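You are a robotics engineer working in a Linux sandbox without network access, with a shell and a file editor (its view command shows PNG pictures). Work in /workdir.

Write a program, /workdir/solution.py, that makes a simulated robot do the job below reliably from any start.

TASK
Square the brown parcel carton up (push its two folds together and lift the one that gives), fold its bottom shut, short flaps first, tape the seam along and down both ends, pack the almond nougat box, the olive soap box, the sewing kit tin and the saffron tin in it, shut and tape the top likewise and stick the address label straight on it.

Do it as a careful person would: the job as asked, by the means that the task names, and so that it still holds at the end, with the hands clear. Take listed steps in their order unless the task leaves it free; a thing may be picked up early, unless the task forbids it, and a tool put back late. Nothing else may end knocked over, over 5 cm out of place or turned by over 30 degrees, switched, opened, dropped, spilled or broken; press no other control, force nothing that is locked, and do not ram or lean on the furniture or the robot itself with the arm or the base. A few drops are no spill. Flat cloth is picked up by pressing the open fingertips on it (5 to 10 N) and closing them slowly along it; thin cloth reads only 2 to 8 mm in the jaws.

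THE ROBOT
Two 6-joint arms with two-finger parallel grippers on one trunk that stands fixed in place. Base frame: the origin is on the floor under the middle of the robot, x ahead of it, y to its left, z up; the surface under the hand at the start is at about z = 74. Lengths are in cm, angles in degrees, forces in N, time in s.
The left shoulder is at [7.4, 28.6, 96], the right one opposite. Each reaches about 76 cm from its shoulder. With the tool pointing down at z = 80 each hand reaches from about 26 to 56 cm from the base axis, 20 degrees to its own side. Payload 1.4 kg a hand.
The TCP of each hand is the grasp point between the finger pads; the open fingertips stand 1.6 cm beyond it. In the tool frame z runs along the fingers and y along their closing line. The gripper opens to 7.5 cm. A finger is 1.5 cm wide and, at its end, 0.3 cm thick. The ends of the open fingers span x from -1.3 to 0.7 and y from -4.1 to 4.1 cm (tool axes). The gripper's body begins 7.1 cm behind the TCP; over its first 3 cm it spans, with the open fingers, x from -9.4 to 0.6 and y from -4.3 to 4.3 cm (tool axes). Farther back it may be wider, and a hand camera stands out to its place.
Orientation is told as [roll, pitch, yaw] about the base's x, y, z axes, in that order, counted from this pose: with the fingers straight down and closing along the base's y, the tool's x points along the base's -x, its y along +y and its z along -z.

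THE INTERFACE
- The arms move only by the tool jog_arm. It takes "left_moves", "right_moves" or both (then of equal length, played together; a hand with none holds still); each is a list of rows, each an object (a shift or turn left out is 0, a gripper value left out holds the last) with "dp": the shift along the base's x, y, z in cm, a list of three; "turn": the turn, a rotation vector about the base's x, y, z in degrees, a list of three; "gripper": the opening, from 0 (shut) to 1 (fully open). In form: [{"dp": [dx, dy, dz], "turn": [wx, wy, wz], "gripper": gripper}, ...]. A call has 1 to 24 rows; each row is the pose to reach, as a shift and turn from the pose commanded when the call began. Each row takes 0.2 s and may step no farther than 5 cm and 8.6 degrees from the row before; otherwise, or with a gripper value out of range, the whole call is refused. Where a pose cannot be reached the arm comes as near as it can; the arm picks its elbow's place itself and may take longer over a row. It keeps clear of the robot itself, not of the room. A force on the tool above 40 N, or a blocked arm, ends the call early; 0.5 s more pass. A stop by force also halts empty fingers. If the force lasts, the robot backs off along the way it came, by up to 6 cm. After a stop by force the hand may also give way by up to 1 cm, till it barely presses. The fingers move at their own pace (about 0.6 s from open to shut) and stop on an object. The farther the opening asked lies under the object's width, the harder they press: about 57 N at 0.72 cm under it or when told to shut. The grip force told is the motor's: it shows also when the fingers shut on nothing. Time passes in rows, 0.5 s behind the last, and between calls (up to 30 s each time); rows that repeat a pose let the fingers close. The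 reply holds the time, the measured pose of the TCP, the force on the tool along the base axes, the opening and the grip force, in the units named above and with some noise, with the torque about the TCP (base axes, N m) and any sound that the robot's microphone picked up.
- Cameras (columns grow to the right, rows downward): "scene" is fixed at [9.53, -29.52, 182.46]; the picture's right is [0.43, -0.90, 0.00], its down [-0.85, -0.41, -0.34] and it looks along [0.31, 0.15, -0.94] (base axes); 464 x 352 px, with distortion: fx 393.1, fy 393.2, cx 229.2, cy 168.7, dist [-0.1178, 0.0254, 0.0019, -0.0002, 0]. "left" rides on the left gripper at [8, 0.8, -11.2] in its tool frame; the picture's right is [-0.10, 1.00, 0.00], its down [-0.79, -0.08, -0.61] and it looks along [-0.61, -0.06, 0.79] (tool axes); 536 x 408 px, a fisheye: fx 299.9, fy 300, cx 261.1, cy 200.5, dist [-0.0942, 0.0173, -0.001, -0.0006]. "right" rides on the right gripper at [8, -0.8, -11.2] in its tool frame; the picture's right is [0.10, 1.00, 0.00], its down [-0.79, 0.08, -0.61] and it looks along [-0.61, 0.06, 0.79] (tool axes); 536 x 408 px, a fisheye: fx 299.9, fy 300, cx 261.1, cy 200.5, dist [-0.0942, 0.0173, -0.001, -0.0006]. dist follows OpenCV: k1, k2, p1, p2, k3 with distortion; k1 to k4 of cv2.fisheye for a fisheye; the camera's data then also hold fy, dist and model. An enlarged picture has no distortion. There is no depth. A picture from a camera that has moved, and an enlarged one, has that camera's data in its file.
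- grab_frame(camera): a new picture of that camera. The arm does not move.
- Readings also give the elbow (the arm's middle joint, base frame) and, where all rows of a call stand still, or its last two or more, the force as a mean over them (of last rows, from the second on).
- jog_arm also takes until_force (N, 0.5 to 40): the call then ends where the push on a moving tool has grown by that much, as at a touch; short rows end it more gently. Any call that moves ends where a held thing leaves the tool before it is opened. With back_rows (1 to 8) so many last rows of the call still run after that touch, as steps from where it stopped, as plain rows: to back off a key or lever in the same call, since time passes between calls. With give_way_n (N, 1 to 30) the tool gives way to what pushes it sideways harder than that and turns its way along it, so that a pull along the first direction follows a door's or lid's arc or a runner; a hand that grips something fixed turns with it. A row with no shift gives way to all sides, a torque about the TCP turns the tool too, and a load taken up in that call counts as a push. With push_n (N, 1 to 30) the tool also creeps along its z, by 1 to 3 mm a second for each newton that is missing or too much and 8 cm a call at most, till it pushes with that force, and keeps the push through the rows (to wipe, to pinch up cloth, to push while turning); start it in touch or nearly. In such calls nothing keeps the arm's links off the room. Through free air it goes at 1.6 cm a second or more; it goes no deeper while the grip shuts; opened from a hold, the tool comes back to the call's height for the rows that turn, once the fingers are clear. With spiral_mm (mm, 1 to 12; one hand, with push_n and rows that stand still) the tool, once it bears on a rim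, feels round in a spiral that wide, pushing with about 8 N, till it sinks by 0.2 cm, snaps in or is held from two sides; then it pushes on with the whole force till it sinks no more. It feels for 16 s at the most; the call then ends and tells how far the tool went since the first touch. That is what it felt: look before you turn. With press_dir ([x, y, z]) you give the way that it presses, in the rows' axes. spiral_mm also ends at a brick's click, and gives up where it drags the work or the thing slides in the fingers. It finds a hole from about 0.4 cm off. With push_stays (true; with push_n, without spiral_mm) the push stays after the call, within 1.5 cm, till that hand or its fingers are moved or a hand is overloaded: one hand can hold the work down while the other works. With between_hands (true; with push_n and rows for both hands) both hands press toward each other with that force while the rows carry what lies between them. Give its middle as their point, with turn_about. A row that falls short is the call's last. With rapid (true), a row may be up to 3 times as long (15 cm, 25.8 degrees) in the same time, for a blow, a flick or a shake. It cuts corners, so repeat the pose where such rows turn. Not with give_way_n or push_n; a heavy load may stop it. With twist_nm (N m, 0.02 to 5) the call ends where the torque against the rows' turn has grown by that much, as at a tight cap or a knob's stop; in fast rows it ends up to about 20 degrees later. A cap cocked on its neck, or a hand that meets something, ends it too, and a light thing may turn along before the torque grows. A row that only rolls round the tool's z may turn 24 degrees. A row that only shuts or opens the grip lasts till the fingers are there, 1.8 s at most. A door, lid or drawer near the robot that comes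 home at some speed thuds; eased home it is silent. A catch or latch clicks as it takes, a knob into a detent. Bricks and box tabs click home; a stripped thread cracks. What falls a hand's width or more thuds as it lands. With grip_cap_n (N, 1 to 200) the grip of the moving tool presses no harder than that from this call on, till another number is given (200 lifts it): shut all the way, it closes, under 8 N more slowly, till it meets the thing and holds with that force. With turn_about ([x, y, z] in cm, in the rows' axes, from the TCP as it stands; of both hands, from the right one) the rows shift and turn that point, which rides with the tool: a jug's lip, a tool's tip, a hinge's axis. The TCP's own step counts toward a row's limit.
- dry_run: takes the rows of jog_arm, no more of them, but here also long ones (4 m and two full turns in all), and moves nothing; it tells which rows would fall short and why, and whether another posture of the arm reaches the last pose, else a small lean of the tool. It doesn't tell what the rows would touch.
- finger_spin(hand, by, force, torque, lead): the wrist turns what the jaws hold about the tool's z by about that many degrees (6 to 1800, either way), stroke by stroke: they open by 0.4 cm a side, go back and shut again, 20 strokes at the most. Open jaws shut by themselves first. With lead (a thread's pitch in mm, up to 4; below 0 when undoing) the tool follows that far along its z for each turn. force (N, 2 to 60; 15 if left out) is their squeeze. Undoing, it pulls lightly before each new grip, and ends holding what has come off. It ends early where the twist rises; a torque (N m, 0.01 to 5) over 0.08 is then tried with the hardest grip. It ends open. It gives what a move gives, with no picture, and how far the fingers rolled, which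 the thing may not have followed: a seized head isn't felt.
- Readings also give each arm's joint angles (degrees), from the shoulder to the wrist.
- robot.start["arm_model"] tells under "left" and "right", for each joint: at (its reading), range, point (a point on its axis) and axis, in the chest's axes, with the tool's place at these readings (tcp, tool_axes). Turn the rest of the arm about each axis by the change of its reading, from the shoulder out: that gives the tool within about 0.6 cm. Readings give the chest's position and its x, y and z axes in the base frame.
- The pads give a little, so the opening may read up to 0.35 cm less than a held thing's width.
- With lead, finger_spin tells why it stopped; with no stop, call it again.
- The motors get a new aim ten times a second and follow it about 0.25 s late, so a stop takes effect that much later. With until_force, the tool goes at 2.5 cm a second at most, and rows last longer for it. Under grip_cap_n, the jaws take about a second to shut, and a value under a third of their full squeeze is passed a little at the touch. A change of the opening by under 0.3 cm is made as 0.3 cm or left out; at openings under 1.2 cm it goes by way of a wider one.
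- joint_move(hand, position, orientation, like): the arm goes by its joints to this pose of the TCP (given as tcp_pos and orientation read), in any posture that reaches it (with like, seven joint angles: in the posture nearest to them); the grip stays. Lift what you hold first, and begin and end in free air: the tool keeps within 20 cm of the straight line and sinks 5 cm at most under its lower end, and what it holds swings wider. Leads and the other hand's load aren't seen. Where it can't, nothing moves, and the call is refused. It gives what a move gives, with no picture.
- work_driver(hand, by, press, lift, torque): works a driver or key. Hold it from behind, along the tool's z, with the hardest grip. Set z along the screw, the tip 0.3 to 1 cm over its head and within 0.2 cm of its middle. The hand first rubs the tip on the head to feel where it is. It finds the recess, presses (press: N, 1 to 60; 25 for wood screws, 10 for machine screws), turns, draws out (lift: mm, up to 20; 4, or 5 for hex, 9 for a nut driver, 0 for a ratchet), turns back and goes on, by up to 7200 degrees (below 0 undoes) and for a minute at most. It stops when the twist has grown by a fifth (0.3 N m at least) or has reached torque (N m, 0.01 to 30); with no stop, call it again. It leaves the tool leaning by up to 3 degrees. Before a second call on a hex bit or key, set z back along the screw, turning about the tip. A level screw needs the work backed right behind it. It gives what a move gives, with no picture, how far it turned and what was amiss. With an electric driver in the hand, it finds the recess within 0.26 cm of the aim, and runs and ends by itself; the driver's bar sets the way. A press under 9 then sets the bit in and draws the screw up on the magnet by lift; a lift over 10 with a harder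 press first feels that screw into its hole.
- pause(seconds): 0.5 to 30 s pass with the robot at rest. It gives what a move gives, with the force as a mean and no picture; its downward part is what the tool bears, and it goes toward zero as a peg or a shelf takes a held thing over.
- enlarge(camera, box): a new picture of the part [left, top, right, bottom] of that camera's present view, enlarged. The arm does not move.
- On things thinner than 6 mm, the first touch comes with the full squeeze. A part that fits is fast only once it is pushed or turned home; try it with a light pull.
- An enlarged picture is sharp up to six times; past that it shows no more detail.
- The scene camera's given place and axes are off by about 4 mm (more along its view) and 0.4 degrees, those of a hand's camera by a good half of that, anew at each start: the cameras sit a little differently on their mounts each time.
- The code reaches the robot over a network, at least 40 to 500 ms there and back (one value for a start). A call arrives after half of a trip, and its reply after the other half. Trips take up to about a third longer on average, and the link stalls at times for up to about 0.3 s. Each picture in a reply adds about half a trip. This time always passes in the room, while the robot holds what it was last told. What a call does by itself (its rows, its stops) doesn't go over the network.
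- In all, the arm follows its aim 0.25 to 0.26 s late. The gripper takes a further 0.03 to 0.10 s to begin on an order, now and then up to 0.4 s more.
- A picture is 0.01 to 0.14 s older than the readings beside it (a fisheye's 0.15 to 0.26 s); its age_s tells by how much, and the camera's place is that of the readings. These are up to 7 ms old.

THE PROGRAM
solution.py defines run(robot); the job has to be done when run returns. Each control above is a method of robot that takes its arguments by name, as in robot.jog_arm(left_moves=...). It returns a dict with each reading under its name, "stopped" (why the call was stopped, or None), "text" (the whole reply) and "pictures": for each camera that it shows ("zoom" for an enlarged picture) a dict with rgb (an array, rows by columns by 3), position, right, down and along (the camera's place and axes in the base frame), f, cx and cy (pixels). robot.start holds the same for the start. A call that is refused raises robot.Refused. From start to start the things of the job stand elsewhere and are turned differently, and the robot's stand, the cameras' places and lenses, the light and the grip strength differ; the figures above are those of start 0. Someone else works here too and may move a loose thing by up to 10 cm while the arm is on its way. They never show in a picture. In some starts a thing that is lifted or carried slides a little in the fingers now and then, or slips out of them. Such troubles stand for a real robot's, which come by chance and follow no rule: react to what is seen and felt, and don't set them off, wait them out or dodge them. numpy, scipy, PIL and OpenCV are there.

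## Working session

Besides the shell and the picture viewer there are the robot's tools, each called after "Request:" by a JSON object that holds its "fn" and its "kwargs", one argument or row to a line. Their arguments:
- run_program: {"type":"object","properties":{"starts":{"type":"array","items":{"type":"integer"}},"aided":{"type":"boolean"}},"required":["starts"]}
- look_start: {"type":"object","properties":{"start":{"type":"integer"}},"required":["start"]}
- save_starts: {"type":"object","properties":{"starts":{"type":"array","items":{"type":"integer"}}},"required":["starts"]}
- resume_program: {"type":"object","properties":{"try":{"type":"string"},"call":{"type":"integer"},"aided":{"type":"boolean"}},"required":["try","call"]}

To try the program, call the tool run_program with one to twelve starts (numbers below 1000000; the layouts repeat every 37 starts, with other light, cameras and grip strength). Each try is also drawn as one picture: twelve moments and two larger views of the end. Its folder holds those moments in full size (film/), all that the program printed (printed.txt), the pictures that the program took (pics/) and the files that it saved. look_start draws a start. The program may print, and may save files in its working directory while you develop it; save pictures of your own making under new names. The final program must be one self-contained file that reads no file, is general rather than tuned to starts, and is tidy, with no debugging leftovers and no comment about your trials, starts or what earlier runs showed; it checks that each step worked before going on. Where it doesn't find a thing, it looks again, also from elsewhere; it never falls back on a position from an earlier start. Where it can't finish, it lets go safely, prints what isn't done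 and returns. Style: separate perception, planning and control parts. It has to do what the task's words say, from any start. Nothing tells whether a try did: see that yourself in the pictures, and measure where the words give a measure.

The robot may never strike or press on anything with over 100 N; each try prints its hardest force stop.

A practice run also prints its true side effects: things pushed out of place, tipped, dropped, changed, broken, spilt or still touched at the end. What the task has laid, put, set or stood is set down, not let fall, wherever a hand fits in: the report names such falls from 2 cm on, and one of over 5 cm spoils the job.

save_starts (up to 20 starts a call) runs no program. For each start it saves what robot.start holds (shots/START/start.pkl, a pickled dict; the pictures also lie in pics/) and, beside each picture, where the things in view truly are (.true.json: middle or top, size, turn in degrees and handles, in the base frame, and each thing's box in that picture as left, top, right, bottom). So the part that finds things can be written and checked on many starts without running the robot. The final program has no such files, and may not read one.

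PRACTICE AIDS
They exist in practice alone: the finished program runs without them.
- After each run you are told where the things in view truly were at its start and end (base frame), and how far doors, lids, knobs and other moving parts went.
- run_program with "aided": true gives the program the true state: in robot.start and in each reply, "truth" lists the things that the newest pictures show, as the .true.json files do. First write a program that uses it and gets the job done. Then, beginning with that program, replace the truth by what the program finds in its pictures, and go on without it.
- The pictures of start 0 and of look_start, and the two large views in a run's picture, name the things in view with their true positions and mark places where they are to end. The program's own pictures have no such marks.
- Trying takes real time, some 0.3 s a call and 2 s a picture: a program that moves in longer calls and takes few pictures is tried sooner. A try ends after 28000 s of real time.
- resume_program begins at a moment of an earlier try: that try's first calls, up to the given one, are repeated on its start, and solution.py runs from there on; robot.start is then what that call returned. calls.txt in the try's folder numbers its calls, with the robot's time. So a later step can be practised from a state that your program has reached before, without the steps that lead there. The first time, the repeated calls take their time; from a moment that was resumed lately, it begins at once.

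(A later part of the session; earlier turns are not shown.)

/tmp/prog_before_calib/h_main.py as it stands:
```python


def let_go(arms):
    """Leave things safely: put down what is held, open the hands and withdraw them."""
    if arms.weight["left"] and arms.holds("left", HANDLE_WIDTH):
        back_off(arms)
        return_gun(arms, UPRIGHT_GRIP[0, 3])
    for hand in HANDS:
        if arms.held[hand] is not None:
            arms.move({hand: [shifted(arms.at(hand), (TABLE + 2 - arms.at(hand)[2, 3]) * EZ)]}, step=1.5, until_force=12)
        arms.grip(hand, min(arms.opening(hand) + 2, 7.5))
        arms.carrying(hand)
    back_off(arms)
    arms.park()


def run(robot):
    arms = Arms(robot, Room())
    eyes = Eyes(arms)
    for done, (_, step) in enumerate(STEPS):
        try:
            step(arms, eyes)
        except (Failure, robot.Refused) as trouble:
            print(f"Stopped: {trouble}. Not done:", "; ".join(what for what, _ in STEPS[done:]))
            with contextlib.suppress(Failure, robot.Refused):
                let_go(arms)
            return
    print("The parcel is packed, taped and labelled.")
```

```bash
cd /workdir; cat prog/g_job.py | sed -n '470,760p'; cat prog/h_main.py
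```

```text
    arms.move({"left": [lowering(54, bend - tilt - 10, -1), lowering(45, 45, -1)]}, step=1.5, turn=4, grip={"left": 0}, grip_cap_n=force + 1)
    arms.move({"left": [lowering(tilt, lean, 0) for tilt, lean in ((35, 24), (25, 8), (12, 0), (0, 0))]}, step=1.5, turn=4, hold=2)
    arms.grip("left", 5.5)
    arms.move({"left": [at_handle(handle + 8 * EZ, yaw)]})
    arms.room.put("gun", arms.room.gun_home)


class Taping:
    """Runs the gun in the left hand along the seam while the right hand holds the carton."""

    def __init__(self, arms, eyes, grip):
        self.arms, self.eyes, self.carton = arms, eyes, arms.room.carton
        self.grip, self.aside, self.stuck = grip, 0.0, False
        self.across, self.ahead = self.carton.T[:3, 0], -self.carton.T[:3, 1]

    def astray(self, station):
        """From where the roller should be to where it is, by the arm's readings."""
        return apply(self.arms.at("left") @ inv(self.grip), ROLLER) - apply(seam_station(self.carton, *station)[0], ROLLER)

    def roll(self, stations, **options):
        way = [shifted(rolling(self.carton, self.grip, *station), self.aside * self.across) for station in stations]
        self.arms.move({"left": way}, **{"step": 1.0, "turn": 4.0, "hold": 0, **options})
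        return self.astray(stations[-1])

    def lay(self, stations, **options):
        """Roll on, steering back to the seam."""
        astray = self.roll(stations, **options)
        if np.linalg.norm(astray) > 3.5:
            raise Failure("the tape gun has left the seam")
        self.aside -= 0.7 * astray @ self.across
        return astray

    def line_up(self, station, bias=0.0):
        for attempt in range(3):
            beside = self.roll([station], step=1.5, hold=1) @ self.across - bias
            if abs(beside) < 0.25:
                break
            self.aside -= beside

    def sight(self, swing, height=None):
        """Learn from the scene camera how far the gun has swung across the seam."""
        seen, tool = self.eyes.sight_roller(self.grip, swing, height), self.arms.at("left")
        if seen is not None:
            roller = apply(tool @ inv(self.grip), ROLLER)
            lever = np.cross(tool[:3, 1], roller - tool[:3, 3]) @ self.across
            self.grip = self.grip @ pose(R=rot(EY, -math.degrees((seen - roller) @ self.across / lever)))

    def feel(self, station, outward, give):
        """Learn the same from a face that the roller bears on. The arm gives way somewhat more than it reads."""
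        error = np.clip(self.astray(station) @ outward + give, -1.5, 1.5)
        self.grip = inv(shifted(self.arms.at("left") @ inv(self.grip), -error * outward)) @ self.arms.at("left")

    def first_wall(self):
        self.roll([ABOVE_FIRST], step=2.0, hold=3)
        self.grip = self.eyes.gun_grip(self.grip, 0.5)
        self.sight(2.5)
        self.line_up(BEFORE_FIRST, 0.3)
        self.roll([ON_FIRST], hold=1)
        self.feel(ON_FIRST, -self.ahead, 0.7)
        self.lay(UP_FIRST_WALL[:1])

    def mount_top(self, farther):
        """Come over the corner and set the roller down just beyond it. Returns whether it stays on top."""
        way, (along, *rest) = UP_FIRST_WALL[1:], ONTO_TOP
        aim = along = along + farther
        for attempt in range(3):
            short = along - aim - self.roll(way + [(aim, *rest, 0, 1.6)], hold=1) @ self.ahead
            aim, way = aim + short, []
            if abs(short) < 0.4:
                break
        return self.roll([(aim - short, *rest, 6)], hold=1)[2] > -1.8

    def begin(self):
        self.roll([OVER_FIRST], step=2.5, hold=2)
        self.sight(5)
        for farther in (0, 0.7, 1.4):
            self.first_wall()
            if self.mount_top(farther):
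                return
        raise Failure("the roller does not get onto the carton")

    def last_wall(self):
        self.feel(SECOND_HALF[-1], EZ, 0.35)
        leaving, before, pressing_on = plan_last_wall(self.arms.room, self.carton, self.grip)
        self.roll(leaving)
        self.line_up(before)
        self.lay(pressing_on)
        self.roll(CUT, step=2)

    def run(self):
        arms, carton = self.arms, self.carton
        arms.travel({"left": seam_station(carton, *OVER_FIRST)[0] @ self.grip})
        seam, edge = plan_taping(arms.room, carton.shut(), self.grip)
        arms.travel({"right": seam_hold(carton, *seam, 0, 8.5)}, grip={"right": 7.5})
        arms.move({"right": [seam_hold(carton, *seam, force, off) for force, off in ((0, 5), (8, 3.5), (12, 0))]}, step=1.2)
        arms.room.carton = carton.shut()
        self.begin()
        self.lay([MIDWAY])
        self.feel(MIDWAY, EZ, 0.35)
        self.stuck = True
        arms.move({"right": [seam_hold(carton, *seam, 0, 0), seam_hold(carton, *seam, 0, 3)]}, step=2, hold=0)
        arms.move({"right": [edge_hold(carton, *edge, force, off) for force, off in ((0, 3), (0, 0), (12, 0))]}, step=2, grip={"right": 0})
        for station in SECOND_HALF:
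            self.sight(2.5, carton.T[2, 3] + TOP + ROLLER_RADIUS)
            self.lay([station])
        self.last_wall()

    def withdraw(self):
        """Raise the roller from wherever it is, bring the gun back over the carton and take the right hand away."""
        arms = self.arms
        gun = inv(self.carton.T) @ arms.at("left") @ inv(self.grip)
        (_, y, z), tilt = apply(gun, ROLLER), math.degrees(math.asin(gun[1, 0]))
        if z < TOP + 6:
            self.roll([(-y, 0, ON_TOP, share * tilt, 0, height) for share, height in ((0.7, max(z - TOP, 0) + 1), (0.3, 8))], step=2)
        self.roll([WITHDRAWN if self.stuck else OVER_FIRST], step=3)
        arms.move({"right": [shifted(arms.at("right"), up * EZ) for up in (0.5, 4.5 if self.stuck else 9)]})
        if not self.stuck:
            arms.room.carton = self.carton
        arms.park("right")


def seek_gun(arms, eyes):
    """Find the gun once the hand is rid of it. Returns whether it lies about where it belongs."""
    room = arms.room
    arms.carrying("left")
    arms.park()
    room.gun_fell = np.greater(apart(eyes.find("gun"), room.gun_home), (5, 25)).any()
    return not room.gun_fell


def use_gun(arms, eyes, grip):
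    """Run the gun along the seam and put it back. Returns whether the tape lies as it should."""
    taping = Taping(arms, eyes, grip)
    try:
        taping.run()
    except Failure as trouble:
        print("Taping broke off:", trouble)
    taping.withdraw()
    if arms.holds("left", HANDLE_WIDTH):
        return_gun(arms, eyes, taping.grip)
    arms.carrying("left")
    return eyes.taped()


def tape_seam(arms, eyes):
    runs = 0
    for attempt in range(9):
        grip = take_gun(arms, eyes)
        runs += grip is not None
        if grip is not None and use_gun(arms, eyes, grip):
            return tidy_gun(arms, eyes)
        if runs == 4:
            break
        seek_gun(arms, eyes)
        eyes.carton()
        settle(arms, eyes, 1.0)
    raise Failure("the tape does not cover the seam")


def tidy_gun(arms, eyes):
    """If the gun has slipped on its way back, take it up again and put it in its place."""
    try:
        for attempt in range(4):
            if seek_gun(arms, eyes):
                return
            grip = take_gun(arms, eyes)
            if grip is not None:
                return_gun(arms, eyes, grip)
        seek_gun(arms, eyes)
    except Failure as trouble:
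        print("The tape gun is not back in its place:", trouble)
        let_go(arms, eyes)


def back_off(arms):
    """Lift both hands from whatever they touch."""
    for hand in HANDS[::-1]:
        arms.move({hand: [arms.bearing(hand, shifted(arms.at(hand), up * EZ)) for up in (0, 8)]}, step=1.5)
    arms.park("right")


# --------------------------------------------------------------------------------------
# Packing and labelling
# --------------------------------------------------------------------------------------

def turn_over(arms, eyes):
    lay_down(arms, eyes)
    slide_round(arms, eyes, -22, 14)
    stand_at(arms, eyes, work_spot(arms.room, 90), 6)
    settle(arms, eyes, 1.0)


def pack(arms, eyes, name):
    room, (width, length, _) = arms.room, GOODS[name]
    for attempt in range(3):
        above, at = pick(arms, eyes, "right", name, lambda: plan_fetching(room, name), width, 14)
        arms.carrying("right", placed(inv(at) @ room.take(name), np.array([(0, y, 0, width / 2) for y in (1 - length / 2, 0, length / 2 - 1)])))
        stow = stowing(room.carton, *SLOTS[name])
        arms.move({"right": [above]}, step=1.5)
        if arms.holds("right", width):
            arms.travel({"right": stow[0]})
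        if arms.holds("right", width):
            arms.move({"right": stow[1:]}, step=1.5, hold=2)
            arms.grip("right", width + 1.1)
            arms.carrying("right")
            arms.move({"right": stow[-2::-1]}, step=2)
            if eyes.packed(name) or not eyes.astray(name):
                return
        else:
            arms.carrying("right")
            if not eyes.astray(name):
                arms.travel({"right": stow[0]}, grip={"right": 7.5})
                if eyes.packed(name):
                    return
                eyes.find(name)
    raise Failure(f"the {name} does not get into the carton")


def aim_label(arms, eyes, place, hold):
    """Hold the label over its place. Returns where to aim so that it comes to lie there; None if it is not in sight."""
    arms.travel({"left": laying(place, *hold, 10)})
    motion = eyes.held_label(shifted(place, arms.fingertip("left") - apply(place, (1.5 - LABEL[0] / 2, 0, 0))))
    return None if motion is None else inv(motion) @ place


def take_label(arms, eyes):
    """Peel the label off its feeder and hold it over the parcel. Returns its place there, the aim, and the grip and tilt for laying it."""
    room = arms.room
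    for attempt in range(3):
        arms.travel({"left": plan_viewing(room, "left", room.poses["label"][:3, 3], 22)}, grip={"left": 4.5})
        if eyes.close_look("left", "label") is None:
            arms.park()
            eyes.find("label")
            continue
        label = room.poses["label"]
        grip, tilt, (side, *lay) = plan_labelling(room)
        pinch = shifted(label_grip(label, *grip, *tilt), 0.9 * EZ + 0.5 * attempt * label[:3, 0])
        arms.travel({"left": shifted(pinch, -4 * label[:3, 0])})
        arms.move({"left": [pinch]}, step=1, hold=2)
        arms.grip("left", 0, 200, hold=4)
        arms.move({"left": [shifted(pinch, up * EZ - back * label[:3, 0]) for up, back in ((1.5, 1), (5, 1), (11, 0))]}, step=0.8)
        place, hold = label_place(room.carton, side), (*grip, *lay)
        aim = aim_label(arms, eyes, place, hold)
        if aim is not None or not eyes.shows("label"):
            return place, place if aim is None else aim, hold
    raise Failure("the label does not come off its feeder")


def lay_label(arms, place, aim, hold, force):
    """Lay the label down from its far end, hold that end with the right hand, let go of the other and press it on all over."""
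    R = plan_smoothing(arms.room, place, arms.body("left").at(laying(aim, *hold, 1.2)))
    arms.travel({"right": smoothing(place, R, 9, 0, 0, 6)}, grip={"right": 0})
    arms.move({"left": [laying(aim, *hold, height) for height in (10, 7, 5.5, 4, 2.5, 1.2)]}, step=0.5, hold=2)
    arms.move({"right": [smoothing(place, R, 3.5, 0, *press) for press in ((0, 3), (0, 0), (force, 0))]}, step=1.5, hold=2)
    arms.grip("left", 0.9)
    arms.move({"left": [shifted(arms.aim["left"], up * EZ - back * place[:3, 0]) for up, back in ((0, 4), (5, 7))]}, step=0.7)
    arms.park("left")
    spots = [(0, 0), (-4.2, 0), (-4.2, 2.6), (0, 2.6), (4.2, 2.6), (4.2, -2.6), (0, -2.6), (-4.2, -2.6)]
    arms.move({"right": [smoothing(place, R, 3.5, 0, 0, 2)] + [
        smoothing(place, R, *spot, *press) for spot in spots for press in ((0, 2), (0, 0), (7, 0), (7, 0), (0, 0), (0, 2))]}, step=1.5)


def stick_label(arms, eyes):
    slide_round(arms, eyes, 0, 12)
    arms.park("right")
    place, aim, hold = take_label(arms, eyes)
    for force in (8, 11, 14):
        lay_label(arms, place, aim, hold, force)
        eyes.carton()
        stuck = eyes.stuck_label(place)
        arms.park()
        if stuck is not None:
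            break
        arms.grip("left", 0, 200, hold=4)
        aim = aim_label(arms, eyes, place, hold)
        if aim is None:
            break
    if stuck is None or abs(wrap(yaw_of(stuck[:3, 0]) - arms.room.carton.yaw, 90)) > 8:
        raise Failure("the label does not lie straight on the parcel")


STEPS = [("look the table over", lambda arms, eyes: eyes.survey()), ("square the carton up", square_up),
         ("fold the bottom shut", fold_bottom), ("tape the bottom", tape_seam), ("turn the carton over", turn_over),
         *[(f"pack the {name}", lambda arms, eyes, name=name: pack(arms, eyes, name)) for name in GOODS],
         ("fold the top shut", fold_top), ("tape the top", tape_seam), ("stick the label on", stick_label)]


def let_go(arms, eyes):
    """Leave things safely: put down what is held, open the hands and withdraw them."""
    if arms.weight["left"] and arms.holds("left", HANDLE_WIDTH):
        back_off(arms)
        return_gun(arms, eyes, UPRIGHT_GRIP)
    for hand in HANDS:
        if arms.held[hand] is not None:
            arms.move({hand: [shifted(arms.at(hand), (TABLE + 2 - arms.at(hand)[2, 3]) * EZ)]}, step=1.5, until_force=12)
        arms.grip(hand, min(arms.opening(hand) + 2, 7.5))
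        arms.carrying(hand)
    back_off(arms)
    arms.park()


def run(robot):
    arms = Arms(robot, Room())
    eyes = Eyes(arms)
    for done, (_, step) in enumerate(STEPS):
        try:
            step(arms, eyes)
        except (Failure, robot.Refused) as trouble:
            print(f"Stopped: {trouble}. Not done:", "; ".join(what for what, _ in STEPS[done:]))
            with contextlib.suppress(Failure, robot.Refused):
                let_go(arms, eyes)
            return
    print("The parcel is packed, taped and labelled.")
```

```bash
cd /workdir; ls data/153_start20 data/153_start20/* | head -40; grep -n "gun" data/153_start20/printed.txt | cut -c1-220 | head -40
```

```text
data/153_start20/calls.txt
data/153_start20/views.pkl

data/153_start20:
calls.txt
pics
views.pkl

data/153_start20/pics:
000_left.json
000_left.png
000_right.json
000_right.png
000_scene.json
000_scene.png
001_scene.json
001_scene.png
004_zoom.json
004_zoom.png
005_zoom.json
005_zoom.png
009_left.json
009_left.png
013_left.json
013_left.png
017_left.json
017_left.png
021_left.json
021_left.png
028_left.json
028_left.png
032_left.json
032_left.png
036_left.json
036_left.png
042_right.json
042_right.png
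045_right.json
045_right.png
050_right.jsongrep: data/153_start20/printed.txt: No such file or directory
```

```bash
cd /workdir; ls runs/153_start20 | head; cat tools/tr.py | head -40; grep -n "^\[1[5-9][0-9]\]\|gun" runs/153_start20/printed.txt | cut -c1-200 | sed -n '1,60p'
```

```text
calls.txt
film
film.png
log.txt
pics
printed.txt
snaps.pkl
solution.py
trace.pkl
views.pkl
exec(open('/tmp/lib.py').read())
# tr.py run first last [hands] [c]
run=sorted(glob.glob(f'/workdir/runs/{sys.argv[1]}'+('' if 'start' in sys.argv[1] else '*')))[-1]; TR=pickle.load(open(run+'/trace.pkl','rb'))
hs=[h for h in HANDS if h[0] in (sys.argv[4] if len(sys.argv)>4 else 'lr')]
for e in TR:
    if int(sys.argv[2])<=e['n']<=int(sys.argv[3]):
        C=np.eye(4)
        if len(sys.argv)>5: C=shifted(inv(Carton(*e['room']['carton']).T),-5.05*EZ)
        s=f"[{e['n']}] t{e['t']:.0f} {e['phase'].split('/')[-1][:10]}"
        for h in hs:
            T,A=C@e['at'][h],C@e['aim'][h]; f=lambda v:','.join(f'{x:.1f}' for x in v); g=lambda v:','.join(f'{x:.0f}' for x in v)
            s+=f" | {h[0]} tip {f(apply(T,(-.3,0,1.6)))} cmd {f(apply(A,(-.3,0,1.6)))} z({f(T[:3,2])}) F {g(C[:3,:3]@e['F'][h])} o{e['opening'][h]}"
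        print(s)
```

```bash
cd /workdir; sed -n '/^def plan_gun_hold/,$p' prog/d_strokes.py | head -5; grep -n "^def \|^class \|    def " prog/d_strokes.py prog/d_plan.py prog/f_eyes.py prog/e_control.py prog/c_see.py prog/b_things.py | cut -c1-130
```

```text
def plan_gun_hold(room, along, turn=0.0):
    """Poses above and at the handle of the lying gun, this far along it, and the opening."""
    obstacles = Obstacles(room.blocks(("gun", "table")))

    def poses(lean):
prog/d_strokes.py:3:def around(room, carton, without=(), balls=None):
prog/d_strokes.py:8:def tool_options(yaw=0.0, lean=10.0, side=0.0):
prog/d_strokes.py:18:def viewing(target, distance, bearing, pitch, pan=0.0):
prog/d_strokes.py:25:def plan_viewing(room, hand, target, distance, pitch=65, bearing=None):
prog/d_strokes.py:34:def plan_inspection(room, hand, balls, count=7):
prog/d_strokes.py:59:def opened(left, angle):
prog/d_strokes.py:64:def reaching(hand, point, yaw=0.0, side=0.0, least=6.0):
prog/d_strokes.py:71:def squeezing(left, right, force, yaw=0.0, leans=(0, 0), down_forces=(2, 0)):
prog/d_strokes.py:81:def beside_folds(flat, offset, z):
prog/d_strokes.py:87:def plan_fold_hold(room, flat):
prog/d_strokes.py:94:def unfolding(left, angle, force):
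prog/d_strokes.py:106:def squaring_places(room):
prog/d_strokes.py:110:    def rating(x, y, outline):
prog/d_strokes.py:126:def glide(carton, place, count):
prog/d_strokes.py:131:def flap_hold(carton, slant, along, flip, tip=0.0, off=0.0):
prog/d_strokes.py:137:def plan_carry(room, cartons, balls):
prog/d_strokes.py:142:    def poses(grip, first, last):
prog/d_strokes.py:155:def end_hold(hand, R, middle, yaw, force, out=0.0):
prog/d_strokes.py:162:def plan_end_holds(room, stations):
prog/d_strokes.py:171:def outline(carton):
prog/d_strokes.py:177:def free_place(room, carton, room_wanted):
prog/d_strokes.py:181:    def rating(shift):
prog/d_strokes.py:192:def crease_force(side, angle, rest=-5.0):
prog/d_strokes.py:198:def pointing(carton, side, turn, skew, lean):
prog/d_strokes.py:204:def creasing(carton, hand, side, style, angle, force=0.0, low=False):
prog/d_strokes.py:215:def plan_creasing(room, sides, first, last):
prog/d_strokes.py:221:    def cost(hand, style):
prog/d_strokes.py:235:            def poses(style, share):
prog/d_strokes.py:239:            def stroke(style, part):
prog/d_strokes.py:253:def twisting(carton, hand, side, grip, angle, torque=0.0, off=0.0):
prog/d_strokes.py:262:def plan_twisting(room, hand, side, last, balls):
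prog/d_strokes.py:275:def holding(carton, force=0.0):
prog/d_strokes.py:291:def at_handle(point, yaw, lean=0.0, force=0.0):
prog/d_strokes.py:296:def at_gun(gun, along, lean, up=0.0, turn=0.0):
prog/d_strokes.py:301:def working_turn(gun):
prog/d_strokes.py:306:def plan_gun_hold(room, along, turn=0.0):
prog/d_strokes.py:310:    def poses(lean):
prog/d_strokes.py:317:def plan_gun_turn(room):
prog/d_strokes.py:348:def seam_station(carton, along, drop, face, tilt, force=0.0, off=0.0):
prog/d_strokes.py:357:def rolling(carton, grip, *station):
prog/d_strokes.py:363:def seam_hold(carton, along, style, force=0.0, off=0.0):
prog/d_strokes.py:370:def edge_hold(carton, along, R, force=0.0, off=0.0):
prog/d_strokes.py:379:def gun_arm(grip):
prog/d_strokes.py:383:def gun_sweep(carton, grip, stations):
prog/d_strokes.py:390:def plan_taping(room, carton, grip):
prog/d_strokes.py:403:def plan_last_wall(room, carton, grip):
prog/d_strokes.py:411:class Workplace:
prog/d_strokes.py:414:    def __init__(self, room, lower):
prog/d_strokes.py:422:    def spares(self, place):
prog/d_strokes.py:437:def work_spot(room, lower):
prog/d_strokes.py:441:    def cost(place):
prog/d_strokes.py:460:def plan_gun_shift(room):
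prog/d_strokes.py:465:    def spare():
prog/d_strokes.py:486:def good_grip(good, size, along, lean, turn=0.0, tilt=0.0):
prog/d_strokes.py:492:def stowing(carton, across, along, height, lean):
prog/d_strokes.py:501:def plan_fetching(room, name):
prog/d_strokes.py:508:    def fetching(choice):
prog/d_strokes.py:520:def label_grip(label, turn, flip, pitch, twist=0.0):
prog/d_strokes.py:526:def label_place(carton, side):
prog/d_strokes.py:531:def laying(place, turn, flip, pitch, twist, height):
prog/d_strokes.py:538:def plan_labelling(room):
prog/d_strokes.py:553:def smoothing(place, R, x, y, force=0.0, off=0.0):
prog/d_strokes.py:558:def plan_smoothing(room, place, balls):
prog/d_plan.py:21:def finger_balls(opening, tips):
prog/d_plan.py:26:class Body:
prog/d_plan.py:29:    def __init__(self, hand, opening=0.0, held=None, tips=True):
prog/d_plan.py:33:    def at_joints(self, q):
prog/d_plan.py:38:    def at(self, T):
prog/d_plan.py:41:    def room(self, q, obstacles):
prog/d_plan.py:49:def limbs(hand, T, opening):
prog/d_plan.py:60:class Obstacles:
prog/d_plan.py:63:    def __init__(self, blocks, balls=None):
prog/d_plan.py:69:    def gap(self, balls):
prog/d_plan.py:74:def arms_gap(A, B):
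prog/d_plan.py:78:def margin(body, stroke, enough=-99.0):
prog/d_plan.py:89:def best_of(body, options, stroke, ample=1.5):
prog/d_plan.py:101:def touching(point, R, push):
prog/d_plan.py:108:def tip_at(point, R):
prog/d_plan.py:112:def pushing(hand, point, R, push, force):
prog/d_plan.py:117:def joint_line(qa, qb, every):
prog/d_plan.py:122:def rest_pose(hand):
prog/d_plan.py:127:def rest_options(hand):
prog/d_plan.py:134:def plan_aside(room, hand, now, taken):
prog/d_plan.py:141:def plan_rest(room, hand, eye):
prog/d_plan.py:148:    def cost(T):
prog/d_plan.py:159:def within_reach(hand, T, spare=0.5):
prog/d_plan.py:170:def route(body, A, B, obstacles):
prog/d_plan.py:184:    def lack(qa, qb):
prog/f_eyes.py:12:class Eyes:
prog/f_eyes.py:15:    def __init__(self, arms):
prog/f_eyes.py:20:    def prepared(self, camera, name):
prog/f_eyes.py:33:    def look(self, name):
prog/f_eyes.py:36:    def zoom(self, points, spare):
prog/f_eyes.py:42:    def look_at(self, hand, target, distance, *view):
prog/f_eyes.py:46:    def note(self, name, T):
prog/f_eyes.py:53:    def haunt(self, name):
prog/f_eyes.py:59:    def find(self, name, camera=None):
prog/f_eyes.py:76:    def bounds(self, camera):
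prog/f_eyes.py:83:    def survey(self):
prog/f_eyes.py:99:    def goods(self, names):
prog/f_eyes.py:108:    def calibrate(self):
prog/f_eyes.py:131:    def flat(self):
prog/f_eyes.py:139:    def flat_stays(self):
prog/f_eyes.py:149:    def shows(self, name):
prog/f_eyes.py:154:    def close_look(self, hand, name):
prog/f_eyes.py:162:    def carton(self, *hands, loose=(), close=False):
prog/f_eyes.py:182:    def flaps_stay(self, sides, usual):
prog/f_eyes.py:193:    def bottom_up(self, camera):
prog/f_eyes.py:201:    def seam_covered(self, close):
prog/f_eyes.py:207:    def taped(self):
prog/f_eyes.py:217:    def packed(self, name):
prog/f_eyes.py:222:    def astray(self, name):
prog/f_eyes.py:236:    def gun_grip(self, grip, swing):
prog/f_eyes.py:243:    def gun_hangs(self, grip):
prog/f_eyes.py:248:    def sight_roller(self, grip, swing, height=None):
prog/f_eyes.py:255:    def held_label(self, near):
prog/f_eyes.py:262:    def stuck_label(self, place):
prog/e_control.py:7:def other(hand):
prog/e_control.py:11:def together(commands):
prog/e_control.py:16:class Arms:
prog/e_control.py:19:    def __init__(self, robot, room):
prog/e_control.py:28:    def reading(self, hand):
prog/e_control.py:32:    def at(self, hand):
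prog/e_control.py:35:    def allow_for(self, biases):
prog/e_control.py:40:    def fingertip(self, hand):
prog/e_control.py:43:    def span(self):
prog/e_control.py:46:    def opening(self, hand):
prog/e_control.py:49:    def body(self, hand, opening=None, tips=True):
prog/e_control.py:52:    def balls(self, hand):
prog/e_control.py:55:    def call(self, name, **arguments):
prog/e_control.py:60:    def look(self, camera):
prog/e_control.py:63:    def enlarge(self, camera, box):
prog/e_control.py:66:    def wait(self, seconds):
prog/e_control.py:71:    def bearing(self, hand, T, loads=()):
prog/e_control.py:76:    def play(self, rows, grip=None, **options):
prog/e_control.py:93:    def move(self, ways, step=3.0, turn=6.0, hold=1, grip=None, **options):
prog/e_control.py:106:    def grip(self, hand, opening, force=200, hold=2):
prog/e_control.py:109:    def holds(self, hand, width):
prog/e_control.py:113:    def carrying(self, hand, balls=None, weight=None):
prog/e_control.py:117:    def park(self, *hands):
prog/e_control.py:122:    def make_way(self, hand, poses):
prog/e_control.py:128:    def travel(self, goals, grip=None, without=()):
prog/e_control.py:141:    def true_up(self, goals):
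prog/e_control.py:150:    def schedule(self, goals, grip, without):
prog/c_see.py:7:class Camera:
prog/c_see.py:10:    def __init__(self, data):
prog/c_see.py:20:    def project(self, points):
prog/c_see.py:37:    def rays(self, pixels):
prog/c_see.py:55:    def on_plane(self, pixels, z):
prog/c_see.py:59:    def hide(self, limbs):
prog/c_see.py:72:def tint(rgb):
prog/c_see.py:84:def grey_of(camera):
prog/c_see.py:96:class Plan:
prog/c_see.py:101:    def __init__(self, camera, frame, half, cell):
prog/c_see.py:122:    def evidence(self, **worth):
prog/c_see.py:126:    def cells(self, points):
prog/c_see.py:131:    def draw(self, parts, layers=0):
prog/c_see.py:139:    def score(self, parts, evidence, sharpness, layers=0):
prog/c_see.py:147:    def best_shift(self, parts, evidence, cost):
prog/c_see.py:162:    def match(self, parts, evidence, layers=0, first=None):
prog/c_see.py:171:def climb(score, values, steps, rounds):
prog/c_see.py:187:def home_in(score, spreads, rounds=16, count=90):
prog/c_see.py:198:def locate(plan, shape, values, turns, evidence, cost):
prog/c_see.py:209:def plan_around(camera, parts, z, cell, spare=3.0):
prog/c_see.py:223:def rectangle(width, length, z=0.0):
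prog/c_see.py:227:def box_faces(width, length, height):
prog/c_see.py:232:def prism(outline, low, high):
prog/c_see.py:236:def disc(middle, radius):
prog/c_see.py:259:def thing_evidence(plan, name):
prog/c_see.py:271:def seek_thing(camera, name, near, reach, cost=0.0, turned=None):
prog/c_see.py:283:def fit_thing(camera, name, near, focus=None):
prog/c_see.py:292:    def motion(values):
prog/c_see.py:299:def lightness(camera, name, T):
prog/c_see.py:308:def spot_thing(camera, name, near, reach, cost=0.0, doubt=0.0):
prog/c_see.py:318:def spot_gun(camera, name, near, reach):
prog/c_see.py:328:def find_clutter(camera, known):
prog/c_see.py:338:def steepest(plan, axis, width):
prog/c_see.py:348:def find_bounds(camera, beside):
prog/c_see.py:367:def outline_marks(camera, flat, reach):
prog/c_see.py:391:def misses(marks, camera):
prog/c_see.py:398:def best_fit(errors, spreads, values):
prog/c_see.py:408:def nudge(values):
prog/c_see.py:412:def calibrate_scene(camera, flat):
prog/c_see.py:422:def anchored(hand, values):
prog/c_see.py:428:def calibrate_arms(views, flat):
prog/c_see.py:435:    def meaning(values):
prog/c_see.py:440:    def places(biases, mounts, lying):
prog/c_see.py:443:    def errors(values):
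prog/c_see.py:459:def carton_faces(values, tilt, lower):
prog/c_see.py:471:def card_evidence(plan):
prog/c_see.py:477:def find_carton(camera, carton, loose=()):
prog/c_see.py:485:    def shape(values):
prog/c_see.py:488:    def scoring(plan, sharpness):
prog/c_see.py:506:def tape_on(camera, frame, length, pieces):
prog/c_see.py:529:def find_gun(camera, tool, grip, spreads, height=None):
prog/c_see.py:541:    def moved(values):
prog/c_see.py:544:    def score(values):
prog/c_see.py:552:def find_held_label(camera, near):
prog/c_see.py:559:    def shape(values):
prog/b_things.py:7:def block(T, size):
prog/b_things.py:11:def span(low, high):
prog/b_things.py:15:def placed(T, balls):
prog/b_things.py:19:def corner_balls(T, half):
prog/b_things.py:23:def level(x, y, z, yaw):
prog/b_things.py:32:class Carton:
prog/b_things.py:39:    def __init__(self, place, upper=0.0, lower=0.0, skew=0.0):
prog/b_things.py:46:    def moved(self, place):
prog/b_things.py:49:    def folded(self, **angles):
prog/b_things.py:52:    def shut(self):
prog/b_things.py:55:    def outward(self, side):
prog/b_things.py:58:    def flap_frame(self, side, angle, end=1):
prog/b_things.py:67:    def blocks(self, without=()):
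prog/b_things.py:86:def gun_blocks(gun):
prog/b_things.py:99:def feeder_blocks(label):
prog/b_things.py:106:def leaflet_blocks(foot, end):
prog/b_things.py:114:class Room:
prog/b_things.py:117:    def __init__(self):
prog/b_things.py:124:    def put(self, name, T):
prog/b_things.py:129:    def take(self, name):
prog/b_things.py:133:    def blocks(self, without=()):
```

```bash
cd /workdir; sed -n '283,346p' prog/d_strokes.py; sed -n '240,327p' prog/c_see.py; sed -n '44,82p;149,161p' prog/f_eyes.py; sed -n '84,98p;114,137p' prog/b_things.py
```

```text
# --------------------------------------------------------------------------------------
# Taping. The tape runs along the carton's -y: up the first wall, over the top, down the last wall
# --------------------------------------------------------------------------------------

UPRIGHT_GRIP = pose((-9.6, -1.3, 0.2), rot(EY, -6))
SWING_HOLD = -10.5  # held here, the handle's end clears the gripper as the gun swings


def at_handle(point, yaw, lean=0.0, force=0.0):
    """Command for the left hand at the gun's handle, leaning at least this far and bearing this force."""
    return pressing("left", pose(point, reaching("left", point - EZ, yaw, 0, lean)), force * EZ)


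def at_gun(gun, along, lean, up=0.0, turn=0.0):
    point = np.maximum(apply(gun, (along, HANDLE[1], 0)), (-np.inf, -np.inf, TABLE + 2.4))
    return at_handle(point + up * EZ, yaw_of(gun[:3, 0]) + turn, lean)


def working_turn(gun):
    """How the hand has to be turned against the lying gun for the roller to face along the seam in the end."""
    return 180 * (gun[2, 2] < 0)


def plan_gun_hold(room, along, turn=0.0):
    """Poses above and at the handle of the lying gun, this far along it, and the opening."""
    obstacles = Obstacles(room.blocks(("gun", "table")))

    def poses(lean):
        return [at_gun(room.poses["gun"], along, lean, up, turn) for up in (7, 0)]

    options = [(lean / 25, lean) for lean in (0, 8, 16)]
    return *poses(best_of(Body("left", 5.5), options, lambda lean: [(T, obstacles) for T in poses(lean)], 1.0)[0]), 5.5


def plan_gun_turn(room):
    """None if the hand can take the gun as it has to; else a free place near by where it can take it either way round."""
    gun, obstacles = room.poses["gun"], Obstacles(room.blocks(("gun", "table")))
    if reach("left", at_gun(gun, SWING_HOLD, 0, 0, working_turn(gun))) > 2:
        return None
    places = [level(x, y, TABLE + GUN_HEIGHT / 2, yaw) @ (UPTURNED if working_turn(gun) else pose())
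              for x in np.arange(room.near_edge + 9, 58, 3) for y in np.arange(room.poses["label"][1, 3] - 6, 10, -3)
              for yaw in range(-120, 121, 12) if abs(yaw) > 40]
    options = [(np.dot(apart(gun, T), (1, 0.1)) / 20, T) for T in places if obstacles.gap(placed(T, WHOLE_GUN)) > 1.2]
    place, spare = best_of(Body("left", 5.5), options, lambda T: [(at_gun(T, SWING_HOLD, 0, up, turn), obstacles)
                                                                  for up in (0, 7) for turn in (0, 180)], 2.0)
    if spare < 0:
        raise Failure("there is no room to turn the fallen tape gun")
    return place


# Stations of the roller: (along, drop below the top, face, the gun's tilt, force, distance off the surface)
FIRST_WALL, ON_TOP, LAST_WALL = -90, 0, 90
OVER_FIRST, ABOVE_FIRST = (-END - 1, 0, ON_TOP, -5, 0, 7), (-END, -3, FIRST_WALL, -40, 0, 2.5)
BEFORE_FIRST, ON_FIRST = (-END, 5.5, FIRST_WALL, -41, 0, 2.5), (-END, 5.5, FIRST_WALL, -44, 5)
UP_FIRST_WALL = [(-END, 0.5, FIRST_WALL, -43, 5), (-END, -1, FIRST_WALL, -42, 4.5), (-END, -2.8, FIRST_WALL, -38, 3)]
ONTO_TOP, MIDWAY = (1.8 - END, 0, ON_TOP, -33), (-3, 0, ON_TOP, -22, 6)
SECOND_HALF = [(3, 0, ON_TOP, 5, 6), (9, 0, ON_TOP, 36, 6), (END + 0.1, 0, ON_TOP, 44, 5)]
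OFF_TOP = [(END + 0.6, 0, ON_TOP, 44, 0, 0.5), (END, -1.5, LAST_WALL, 41, 0, 2)]
BEFORE_LAST, WITHDRAWN = (END, 2.0, LAST_WALL, 41, 0, 2), (-8, 0, ON_TOP, -8, 0, 7)
DOWN_LAST_WALL = [(END, 2.0, LAST_WALL, 47, 0, 0.3)] + [(END, drop, LAST_WALL, 47, 5) for drop in (2.0, 1.0, 5.5)]
CUT = [(END, 5, LAST_WALL, 26, 4), (END, 4, LAST_WALL, 28, 0, 2.5), (END, -9, LAST_WALL, 15, 0, 2.5)]
FIRST_LEG = [OVER_FIRST, BEFORE_FIRST, ON_FIRST, UP_FIRST_WALL[-1], (*ONTO_TOP, 6), MIDWAY]
LAST_LEG = [MIDWAY, *SECOND_HALF, OFF_TOP[-1], BEFORE_LAST, *DOWN_LAST_WALL[::3], CUT[-1]]

GUN_PARTS = np.array([prism(HANDLE + rectangle(12.8, HANDLE_WIDTH), -1.5, 1.5), prism(disc(ROLL, 5.4), -2.4, 2.4)])
UPTURNED_PARTS = np.array([prism(HANDLE + rectangle(11.7, HANDLE_WIDTH) - 0.55 * EX, -1.5, 1.5),
                           prism([point for point in disc(ROLL, 5.4) if point[1] > 2.2], -2.4, 2.4)])
GUN_COLOURS = dict(red=1.5, orange=1.0, yellow=0.0, card=-0.5)
CARD_COLOURS = dict(card=1.0, orange=0.0, yellow=0.7, grey=-0.6)

# A thing's parts, the height of its middle, what the colours are worth to it, its farthest turn and its least contrast
Look = collections.namedtuple("Look", "parts height colours turn contrast")
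LOOKS = {"flat": Look(rectangle(WALL + 2 * FLAP, FLAT, 0.6)[None], 0.0, CARD_COLOURS, 48, 0.5),
         "gun": Look(GUN_PARTS, GUN_HEIGHT / 2, GUN_COLOURS, 48, 0.55),
         "upturned": Look(UPTURNED_PARTS, GUN_HEIGHT / 2, GUN_COLOURS, 48, 0.55),
         "handle": Look(GUN_PARTS[:1], GUN_HEIGHT / 2, dict(red=1.0), 42, 0.5),
         "upturned handle": Look(UPTURNED_PARTS[:1], GUN_HEIGHT / 2 - 0.2, dict(red=1.0), 42, 0.5),
         "label": Look(rectangle(*LABEL)[None], FEEDER_HEIGHT, dict(grey=1.0, blue=0.0), 48, 0.15),
         "stuck": Look(rectangle(*LABEL)[None], 2 * TOP, dict(grey=1.0, blue=0.5), 90, 0.45),
         **{name: Look(box_faces(*GOODS[name]), GOODS[name][2] / 2, {"grey": 0.1, "card": -0.5, "orange": -0.5, colour: 1.5}, 90, 0.3)
            for name, colour in ((NOUGAT, "yellow"), (SOAP, "green"), (SEWING, "blue"), (SAFFRON, "red"))}}


def thing_evidence(plan, name):
    """The label is white on a dark feeder, and the goods are printed in bright colours."""
    evidence = plan.evidence(**LOOKS[name].colours)
    if name not in (*GOODS, "label"):
        return evidence
    bare = plan.seen & (plan.colours["table"] > 0.7)
    bright = np.log((plan.light + 1) / (np.percentile(plan.light[bare], 35) if bare.sum() > 30 else 80))
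    if name == "label":
        return plan.seen * np.minimum(evidence + 1 - plan.sure, np.clip(4 * bright, -1, 1)).astype(np.float32)
    return (evidence * np.where(evidence > 0, np.clip(2.5 * bright + 1.6, 0, 1), 1)).astype(np.float32)


def seek_thing(camera, name, near, reach, cost=0.0, turned=None):
    """The likeliest pose of a thing within this reach (along x, along y) of a pose, and with the same side up."""
    parts, height, _, usual, _ = LOOKS[name]
    plan = Plan(camera, pose((*near[:2, 3], TABLE + max(height, 0.6))), vec(*reach) + np.abs(parts).max(), 0.6 if name == "flat" else 0.3)
    yaw = yaw_of(near[:3, 0])
    lay = pose(R=rot(EZ, -yaw) @ near[:3, :3])
    turns = [turn for turn in range(-180, 181, 6) if abs(turn + yaw * (name in ("flat", "label"))) <= (turned or usual)]
    x, y, yaw = locate(plan, lambda v: apply(level(*v[:2], TABLE + height, v[2]) @ lay, parts), vec(*near[:2, 3], yaw), turns,
                       thing_evidence(plan, name), cost)
    return level(x, y, TABLE + height, yaw) @ lay


def fit_thing(camera, name, near, focus=None):
    """The exact pose of a thing that lies near this one, the share of it in sight, and how well that stands out.

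    With a focus, a point of the thing, only the part around that point counts."""
    parts, pivot = apply(near, LOOKS[name].parts), near[:3, 3] if focus is None else apply(near, focus)
    top, cell = parts[..., 2].max(), 0.16 if name in ("flat", "gun") else 0.08
    plan = plan_around(camera, parts, top, cell) if focus is None else Plan(camera, pose((*pivot[:2], top)), 6, 0.08)
    evidence = thing_evidence(plan, name)

    def motion(values):
        return shifted(turn_about(pivot, EZ, values[2]), (*values[:2], 0))

    moved = motion(climb(lambda values: plan.score(apply(motion(values), parts), [evidence], 0.25), (0, 0, 0), (0.6, 0.6, 3), 4))
    return moved @ near, *plan.match(apply(moved, parts), evidence)


def lightness(camera, name, T):
    """How light a good's top is against the table around it."""
    width, length, height = GOODS[name]
    plan = Plan(camera, T @ pose((0, 0, height / 2)), (width / 2 + 3, length / 2 + 3), 0.2)
    top = plan.seen & (plan.draw(apply(T, [rectangle(width - 1, length - 1, height / 2)])) > 0)
    bare = plan.seen & (plan.colours["table"] > 0.7)
    return np.median(plan.light[top]) / (np.median(plan.light[bare]) + 1) if top.any() and bare.any() else 1.0


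def spot_thing(camera, name, near, reach, cost=0.0, doubt=0.0):
    """The pose of a thing, if the camera shows it well within this reach of a pose. It is turned no farther than need be.

    Away from that pose it has to stand out better, by doubt."""
    T, share, contrast = fit_thing(camera, name, seek_thing(camera, name, near, reach, cost))
    T = T @ level(0, 0, 0, 180 * (name in GOODS and T[:3, 0] @ near[:3, 0] < 0))
    least = LOOKS[name].contrast + doubt * np.greater(apart(near, T), (2, 10)).any()
    return None if share < 0.45 or contrast < least or (name == SEWING and lightness(camera, name, T) < 0.72) else T


def spot_gun(camera, name, near, reach):
    """The same for the gun, which may have fallen: it may be turned any way, with either side up. Its handle has to show."""
    found, best = None, 0.0
    for look, lay in ((name, pose()), ("upturned", UPTURNED)):
        T, share, contrast = fit_thing(camera, look, seek_thing(camera, look, pose(near[:3, 3]) @ lay, reach, turned=180))
        if share > 0.45 and contrast > max(LOOKS[look].contrast, best) and min(fit_thing(camera, "handle", T)[1:]) > 0.4:
            found, best = T, contrast
    return found


        return self.look(hand)

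    def note(self, name, T):
        if T is not None:
            self.room.put(name, T)
        return T

    # The things on the table

    def haunt(self, name):
        _, middle, reach = HAUNTS[name]
        if name == "label" and "gun" in self.room.poses:
            middle, reach = self.room.poses["gun"][:2, 3] + (-2, 16), (14, 8)
        return level(*middle, TABLE, 0), reach

    def find(self, name, camera=None):
        """Seek a thing with the scene camera and, failing that, with a hand's camera from several places."""
        hand, (near, reach) = HAUNTS[name][0], self.haunt(name)
        camera = camera or self.zoom(apply(near, rectangle(*2 * vec(*reach) + np.abs(LOOKS[name].parts).max())), 8)
        spot = spot_gun if name == "gun" else spot_thing
        found = spot(camera, name, near, reach)
        if found is None and name == "gun":
            found = spot(self.look("scene"), name, level(44, 10, TABLE, 0), (26, 40))
        if found is not None:
            return self.note(name, found)
        for shift in ((0, 0), *CORNERS / 2):
            target = near[:3, 3] + (*np.multiply(shift, reach), 3)
            found = spot(self.look_at(hand, target, 30), name, pose(target), (14, 14))
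            if found is not None:
                return self.note(name, found)
        raise Failure(f"the {name} is nowhere to be seen")

    def bounds(self, camera):
        room = self.room
        beside = room.poses["gun"][1, 3] if "gun" in room.poses else 22
        room.near_edge, foot, end = find_bounds(camera, beside)
        room.things["leaflet"] = leaflet_blocks(foot, end)
        room.things["wall"] = [span((-40, beside + 25, 60), (120, 100, 170))]

    def shows(self, name):
        """Whether the scene camera still shows a thing where it was."""
        near = self.room.poses[name]
        return spot_thing(self.zoom(apply(near, rectangle(24, 24)), 4), name, near, (4, 4)) is not None

    def close_look(self, hand, name):
        """The pose of a thing near where it was, as this hand's camera shows it; None if it does not."""
        near = self.room.poses[name]
        part = name if name != "gun" else "handle" if near[2, 2] > 0 else "upturned handle"
        return self.note(name, spot_thing(self.look(hand), part, near, (12, 12), 0.3, 0.15))

    # The carton



def gun_blocks(gun):
    return [block(gun @ pose(middle), size) for middle, size in
            ((HANDLE, (13, 3, 3)), (ROLL, (11, 11, GUN_HEIGHT)), ((12, -3.5, 0), (7, 6, GUN_HEIGHT)))]


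# A good's frame lies in its middle, y along its length.
NOUGAT, SOAP, SEWING, SAFFRON = "almond nougat box", "olive soap box", "sewing kit tin", "saffron tin"
GOODS = {NOUGAT: (5.0, 12.5, 2.6), SOAP: (5.4, 8.5, 3.4), SEWING: (5.6, 9.2, 2.4), SAFFRON: (4.6, 6.6, 2.4)}

# The label's frame lies in its middle, x along its length away from the end that overhangs the feeder.
LABEL, FEEDER_HEIGHT = vec(11.4, 7.6), 7.5


class Room:
    """What is known to stand around: lists of blocks by name, the poses of loose things, and the carton."""

    def __init__(self):
        self.things = {"table": [span((17, -120, 60), (120, 80, TABLE))],
                       "trunk": [span((-20, -52, 60), (TRUNK_FRONT, 52, 86)), span((-20, -5, 60), (0.7, 5, 170))],
                       "wall": [span((-40, 42, 60), (120, 90, 170))]}
        self.poses, self.carton, self.near_edge = {}, None, 17.0
        self.gun_home, self.gun_fell = None, False

    def put(self, name, T):
        self.poses[name] = T
        self.things[name] = ([block(T, GOODS[name])] if name in GOODS else gun_blocks(T) if name == "gun" else
                             feeder_blocks(T) if name == "label" else [block(T, (WALL + 2 * FLAP, FLAT, 2))])

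    def take(self, name):
        self.things.pop(name, None)
        return self.poses[name]

    def blocks(self, without=()):
        found = [b for name, blocks in self.things.items() if name not in without for b in blocks]
        if self.carton is not None and "carton" not in without:
            found += self.carton.blocks(without)
        return found
```

```bash
cd /workdir; grep -n "gun" runs/153_start20/log.txt | cut -c1-200 | sed -n '1,60p'; python3 tools/tr.py 153_start20 160 195 l
```

```text
7:  [59] find gun [49.8, 31.2] 141 err [7.1, 0.2, 0.0] 135
29:  [164] close_look gun UNSEEN
30:  [171] find gun [43.0, 31.2] 6 err [0.3, 0.2, 0.0] 0
31:  [174] close_look gun [42.9, 31.5] 6 err [0.2, 0.5, 0.0] 0
32:  [176] close_look gun UNSEEN
33:  STOP 185 take_gun/turn_gun stopped in row 1 (left hand): the force on the tool passed its limit at 40 N (the readings are from after the 
34:  [195] find gun [47.6, 32.2] -48 err [0.1, 0.0, 0.0] 1
35:FAILED 195 TypeError("'NoneType' object is not subscriptable") apart:96 < seek_gun:2720 < tape_seam:2747 < run:3087
[160] t504 travel | l tip 25.1,28.7,106.6 cmd 25.1,29.0,106.8 z(0.5,-0.0,-0.9) F -0,-2,-0 o0.0
[162] t509 travel | l tip 25.1,28.7,106.6 cmd 25.1,29.0,106.8 z(0.5,-0.0,-0.9) F 0,-1,-0 o0.0
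[163] t515 travel | l tip 57.9,26.8,82.4 cmd 57.9,26.8,82.4 z(0.2,-0.1,-1.0) F -2,1,-0 o5.52
[165] t521 travel | l tip 25.2,28.9,106.9 cmd 25.1,29.0,106.8 z(0.5,-0.0,-0.9) F 2,1,-0 o5.52
[168] t530 travel | l tip 46.9,28.0,92.5 cmd 47.3,27.9,92.5 z(0.1,-0.0,-1.0) F -3,0,-0 o7.5
[170] t535 travel | l tip 35.8,20.8,91.7 cmd 35.7,20.7,91.8 z(0.3,-0.1,-1.0) F 2,-1,1 o7.5
[172] t541 travel | l tip 32.5,31.5,82.4 cmd 32.5,31.5,82.3 z(-0.0,-0.0,-1.0) F 4,-1,-0 o5.49
[173] t542 true_up | l tip 34.5,28.5,82.2 cmd 34.5,28.3,82.3 z(0.0,-0.0,-1.0) F -1,1,0 o5.49
[175] t547 pick | l tip 34.5,28.5,75.9 cmd 34.4,28.6,75.3 z(-0.0,-0.0,-1.0) F -2,0,7 o5.52
[177] t550 pick | l tip 36.5,26.8,75.9 cmd 34.4,28.6,75.3 z(0.1,-0.0,-1.0) F 0,-1,4 o2.52
[178] t552 lift_gun | l tip 37.6,25.9,82.7 cmd 35.6,29.5,83.2 z(0.1,-0.1,-1.0) F 3,-5,-4 o2.18
[182] t571 travel | l tip 42.9,37.4,84.6 cmd 41.8,37.6,83.6 z(0.1,-0.1,-1.0) F -0,1,3 o2.18
[183] t572 true_up | l tip 40.9,38.0,81.6 cmd 41.8,37.6,83.6 z(0.0,-0.0,-1.0) F 4,2,0 o2.18
[184] t575 turn_gun | l tip 40.1,38.2,75.8 cmd 40.0,38.0,75.3 z(-0.0,0.0,-1.0) F -6,-0,18 o2.18
[185] t576 turn_gun | l tip 38.8,38.2,73.9 cmd 40.4,37.9,74.9 z(-0.1,0.0,-1.0) F 4,1,-1 o4.98
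[186] t578 turn_gun | l tip 38.3,38.3,80.9 cmd 40.0,38.0,82.3 z(-0.1,0.0,-1.0) F -0,-0,0 o4.98
[188] t585 travel | l tip 23.6,29.7,105.5 cmd 25.1,29.0,106.8 z(0.6,0.0,-0.8) F 1,0,-0 o4.98
[189] t586 true_up | l tip 25.0,29.0,106.8 cmd 25.1,29.0,106.8 z(0.5,-0.0,-0.9) F -1,-0,-3 o4.98
[192] t596 travel | l tip 47.0,27.8,92.8 cmd 47.3,27.9,92.5 z(0.1,-0.0,-1.0) F -4,-1,-1 o7.48
[194] t600 travel | l tip 35.6,20.6,91.9 cmd 35.7,20.7,91.8 z(0.3,-0.1,-1.0) F 2,-1,1 o7.48
```

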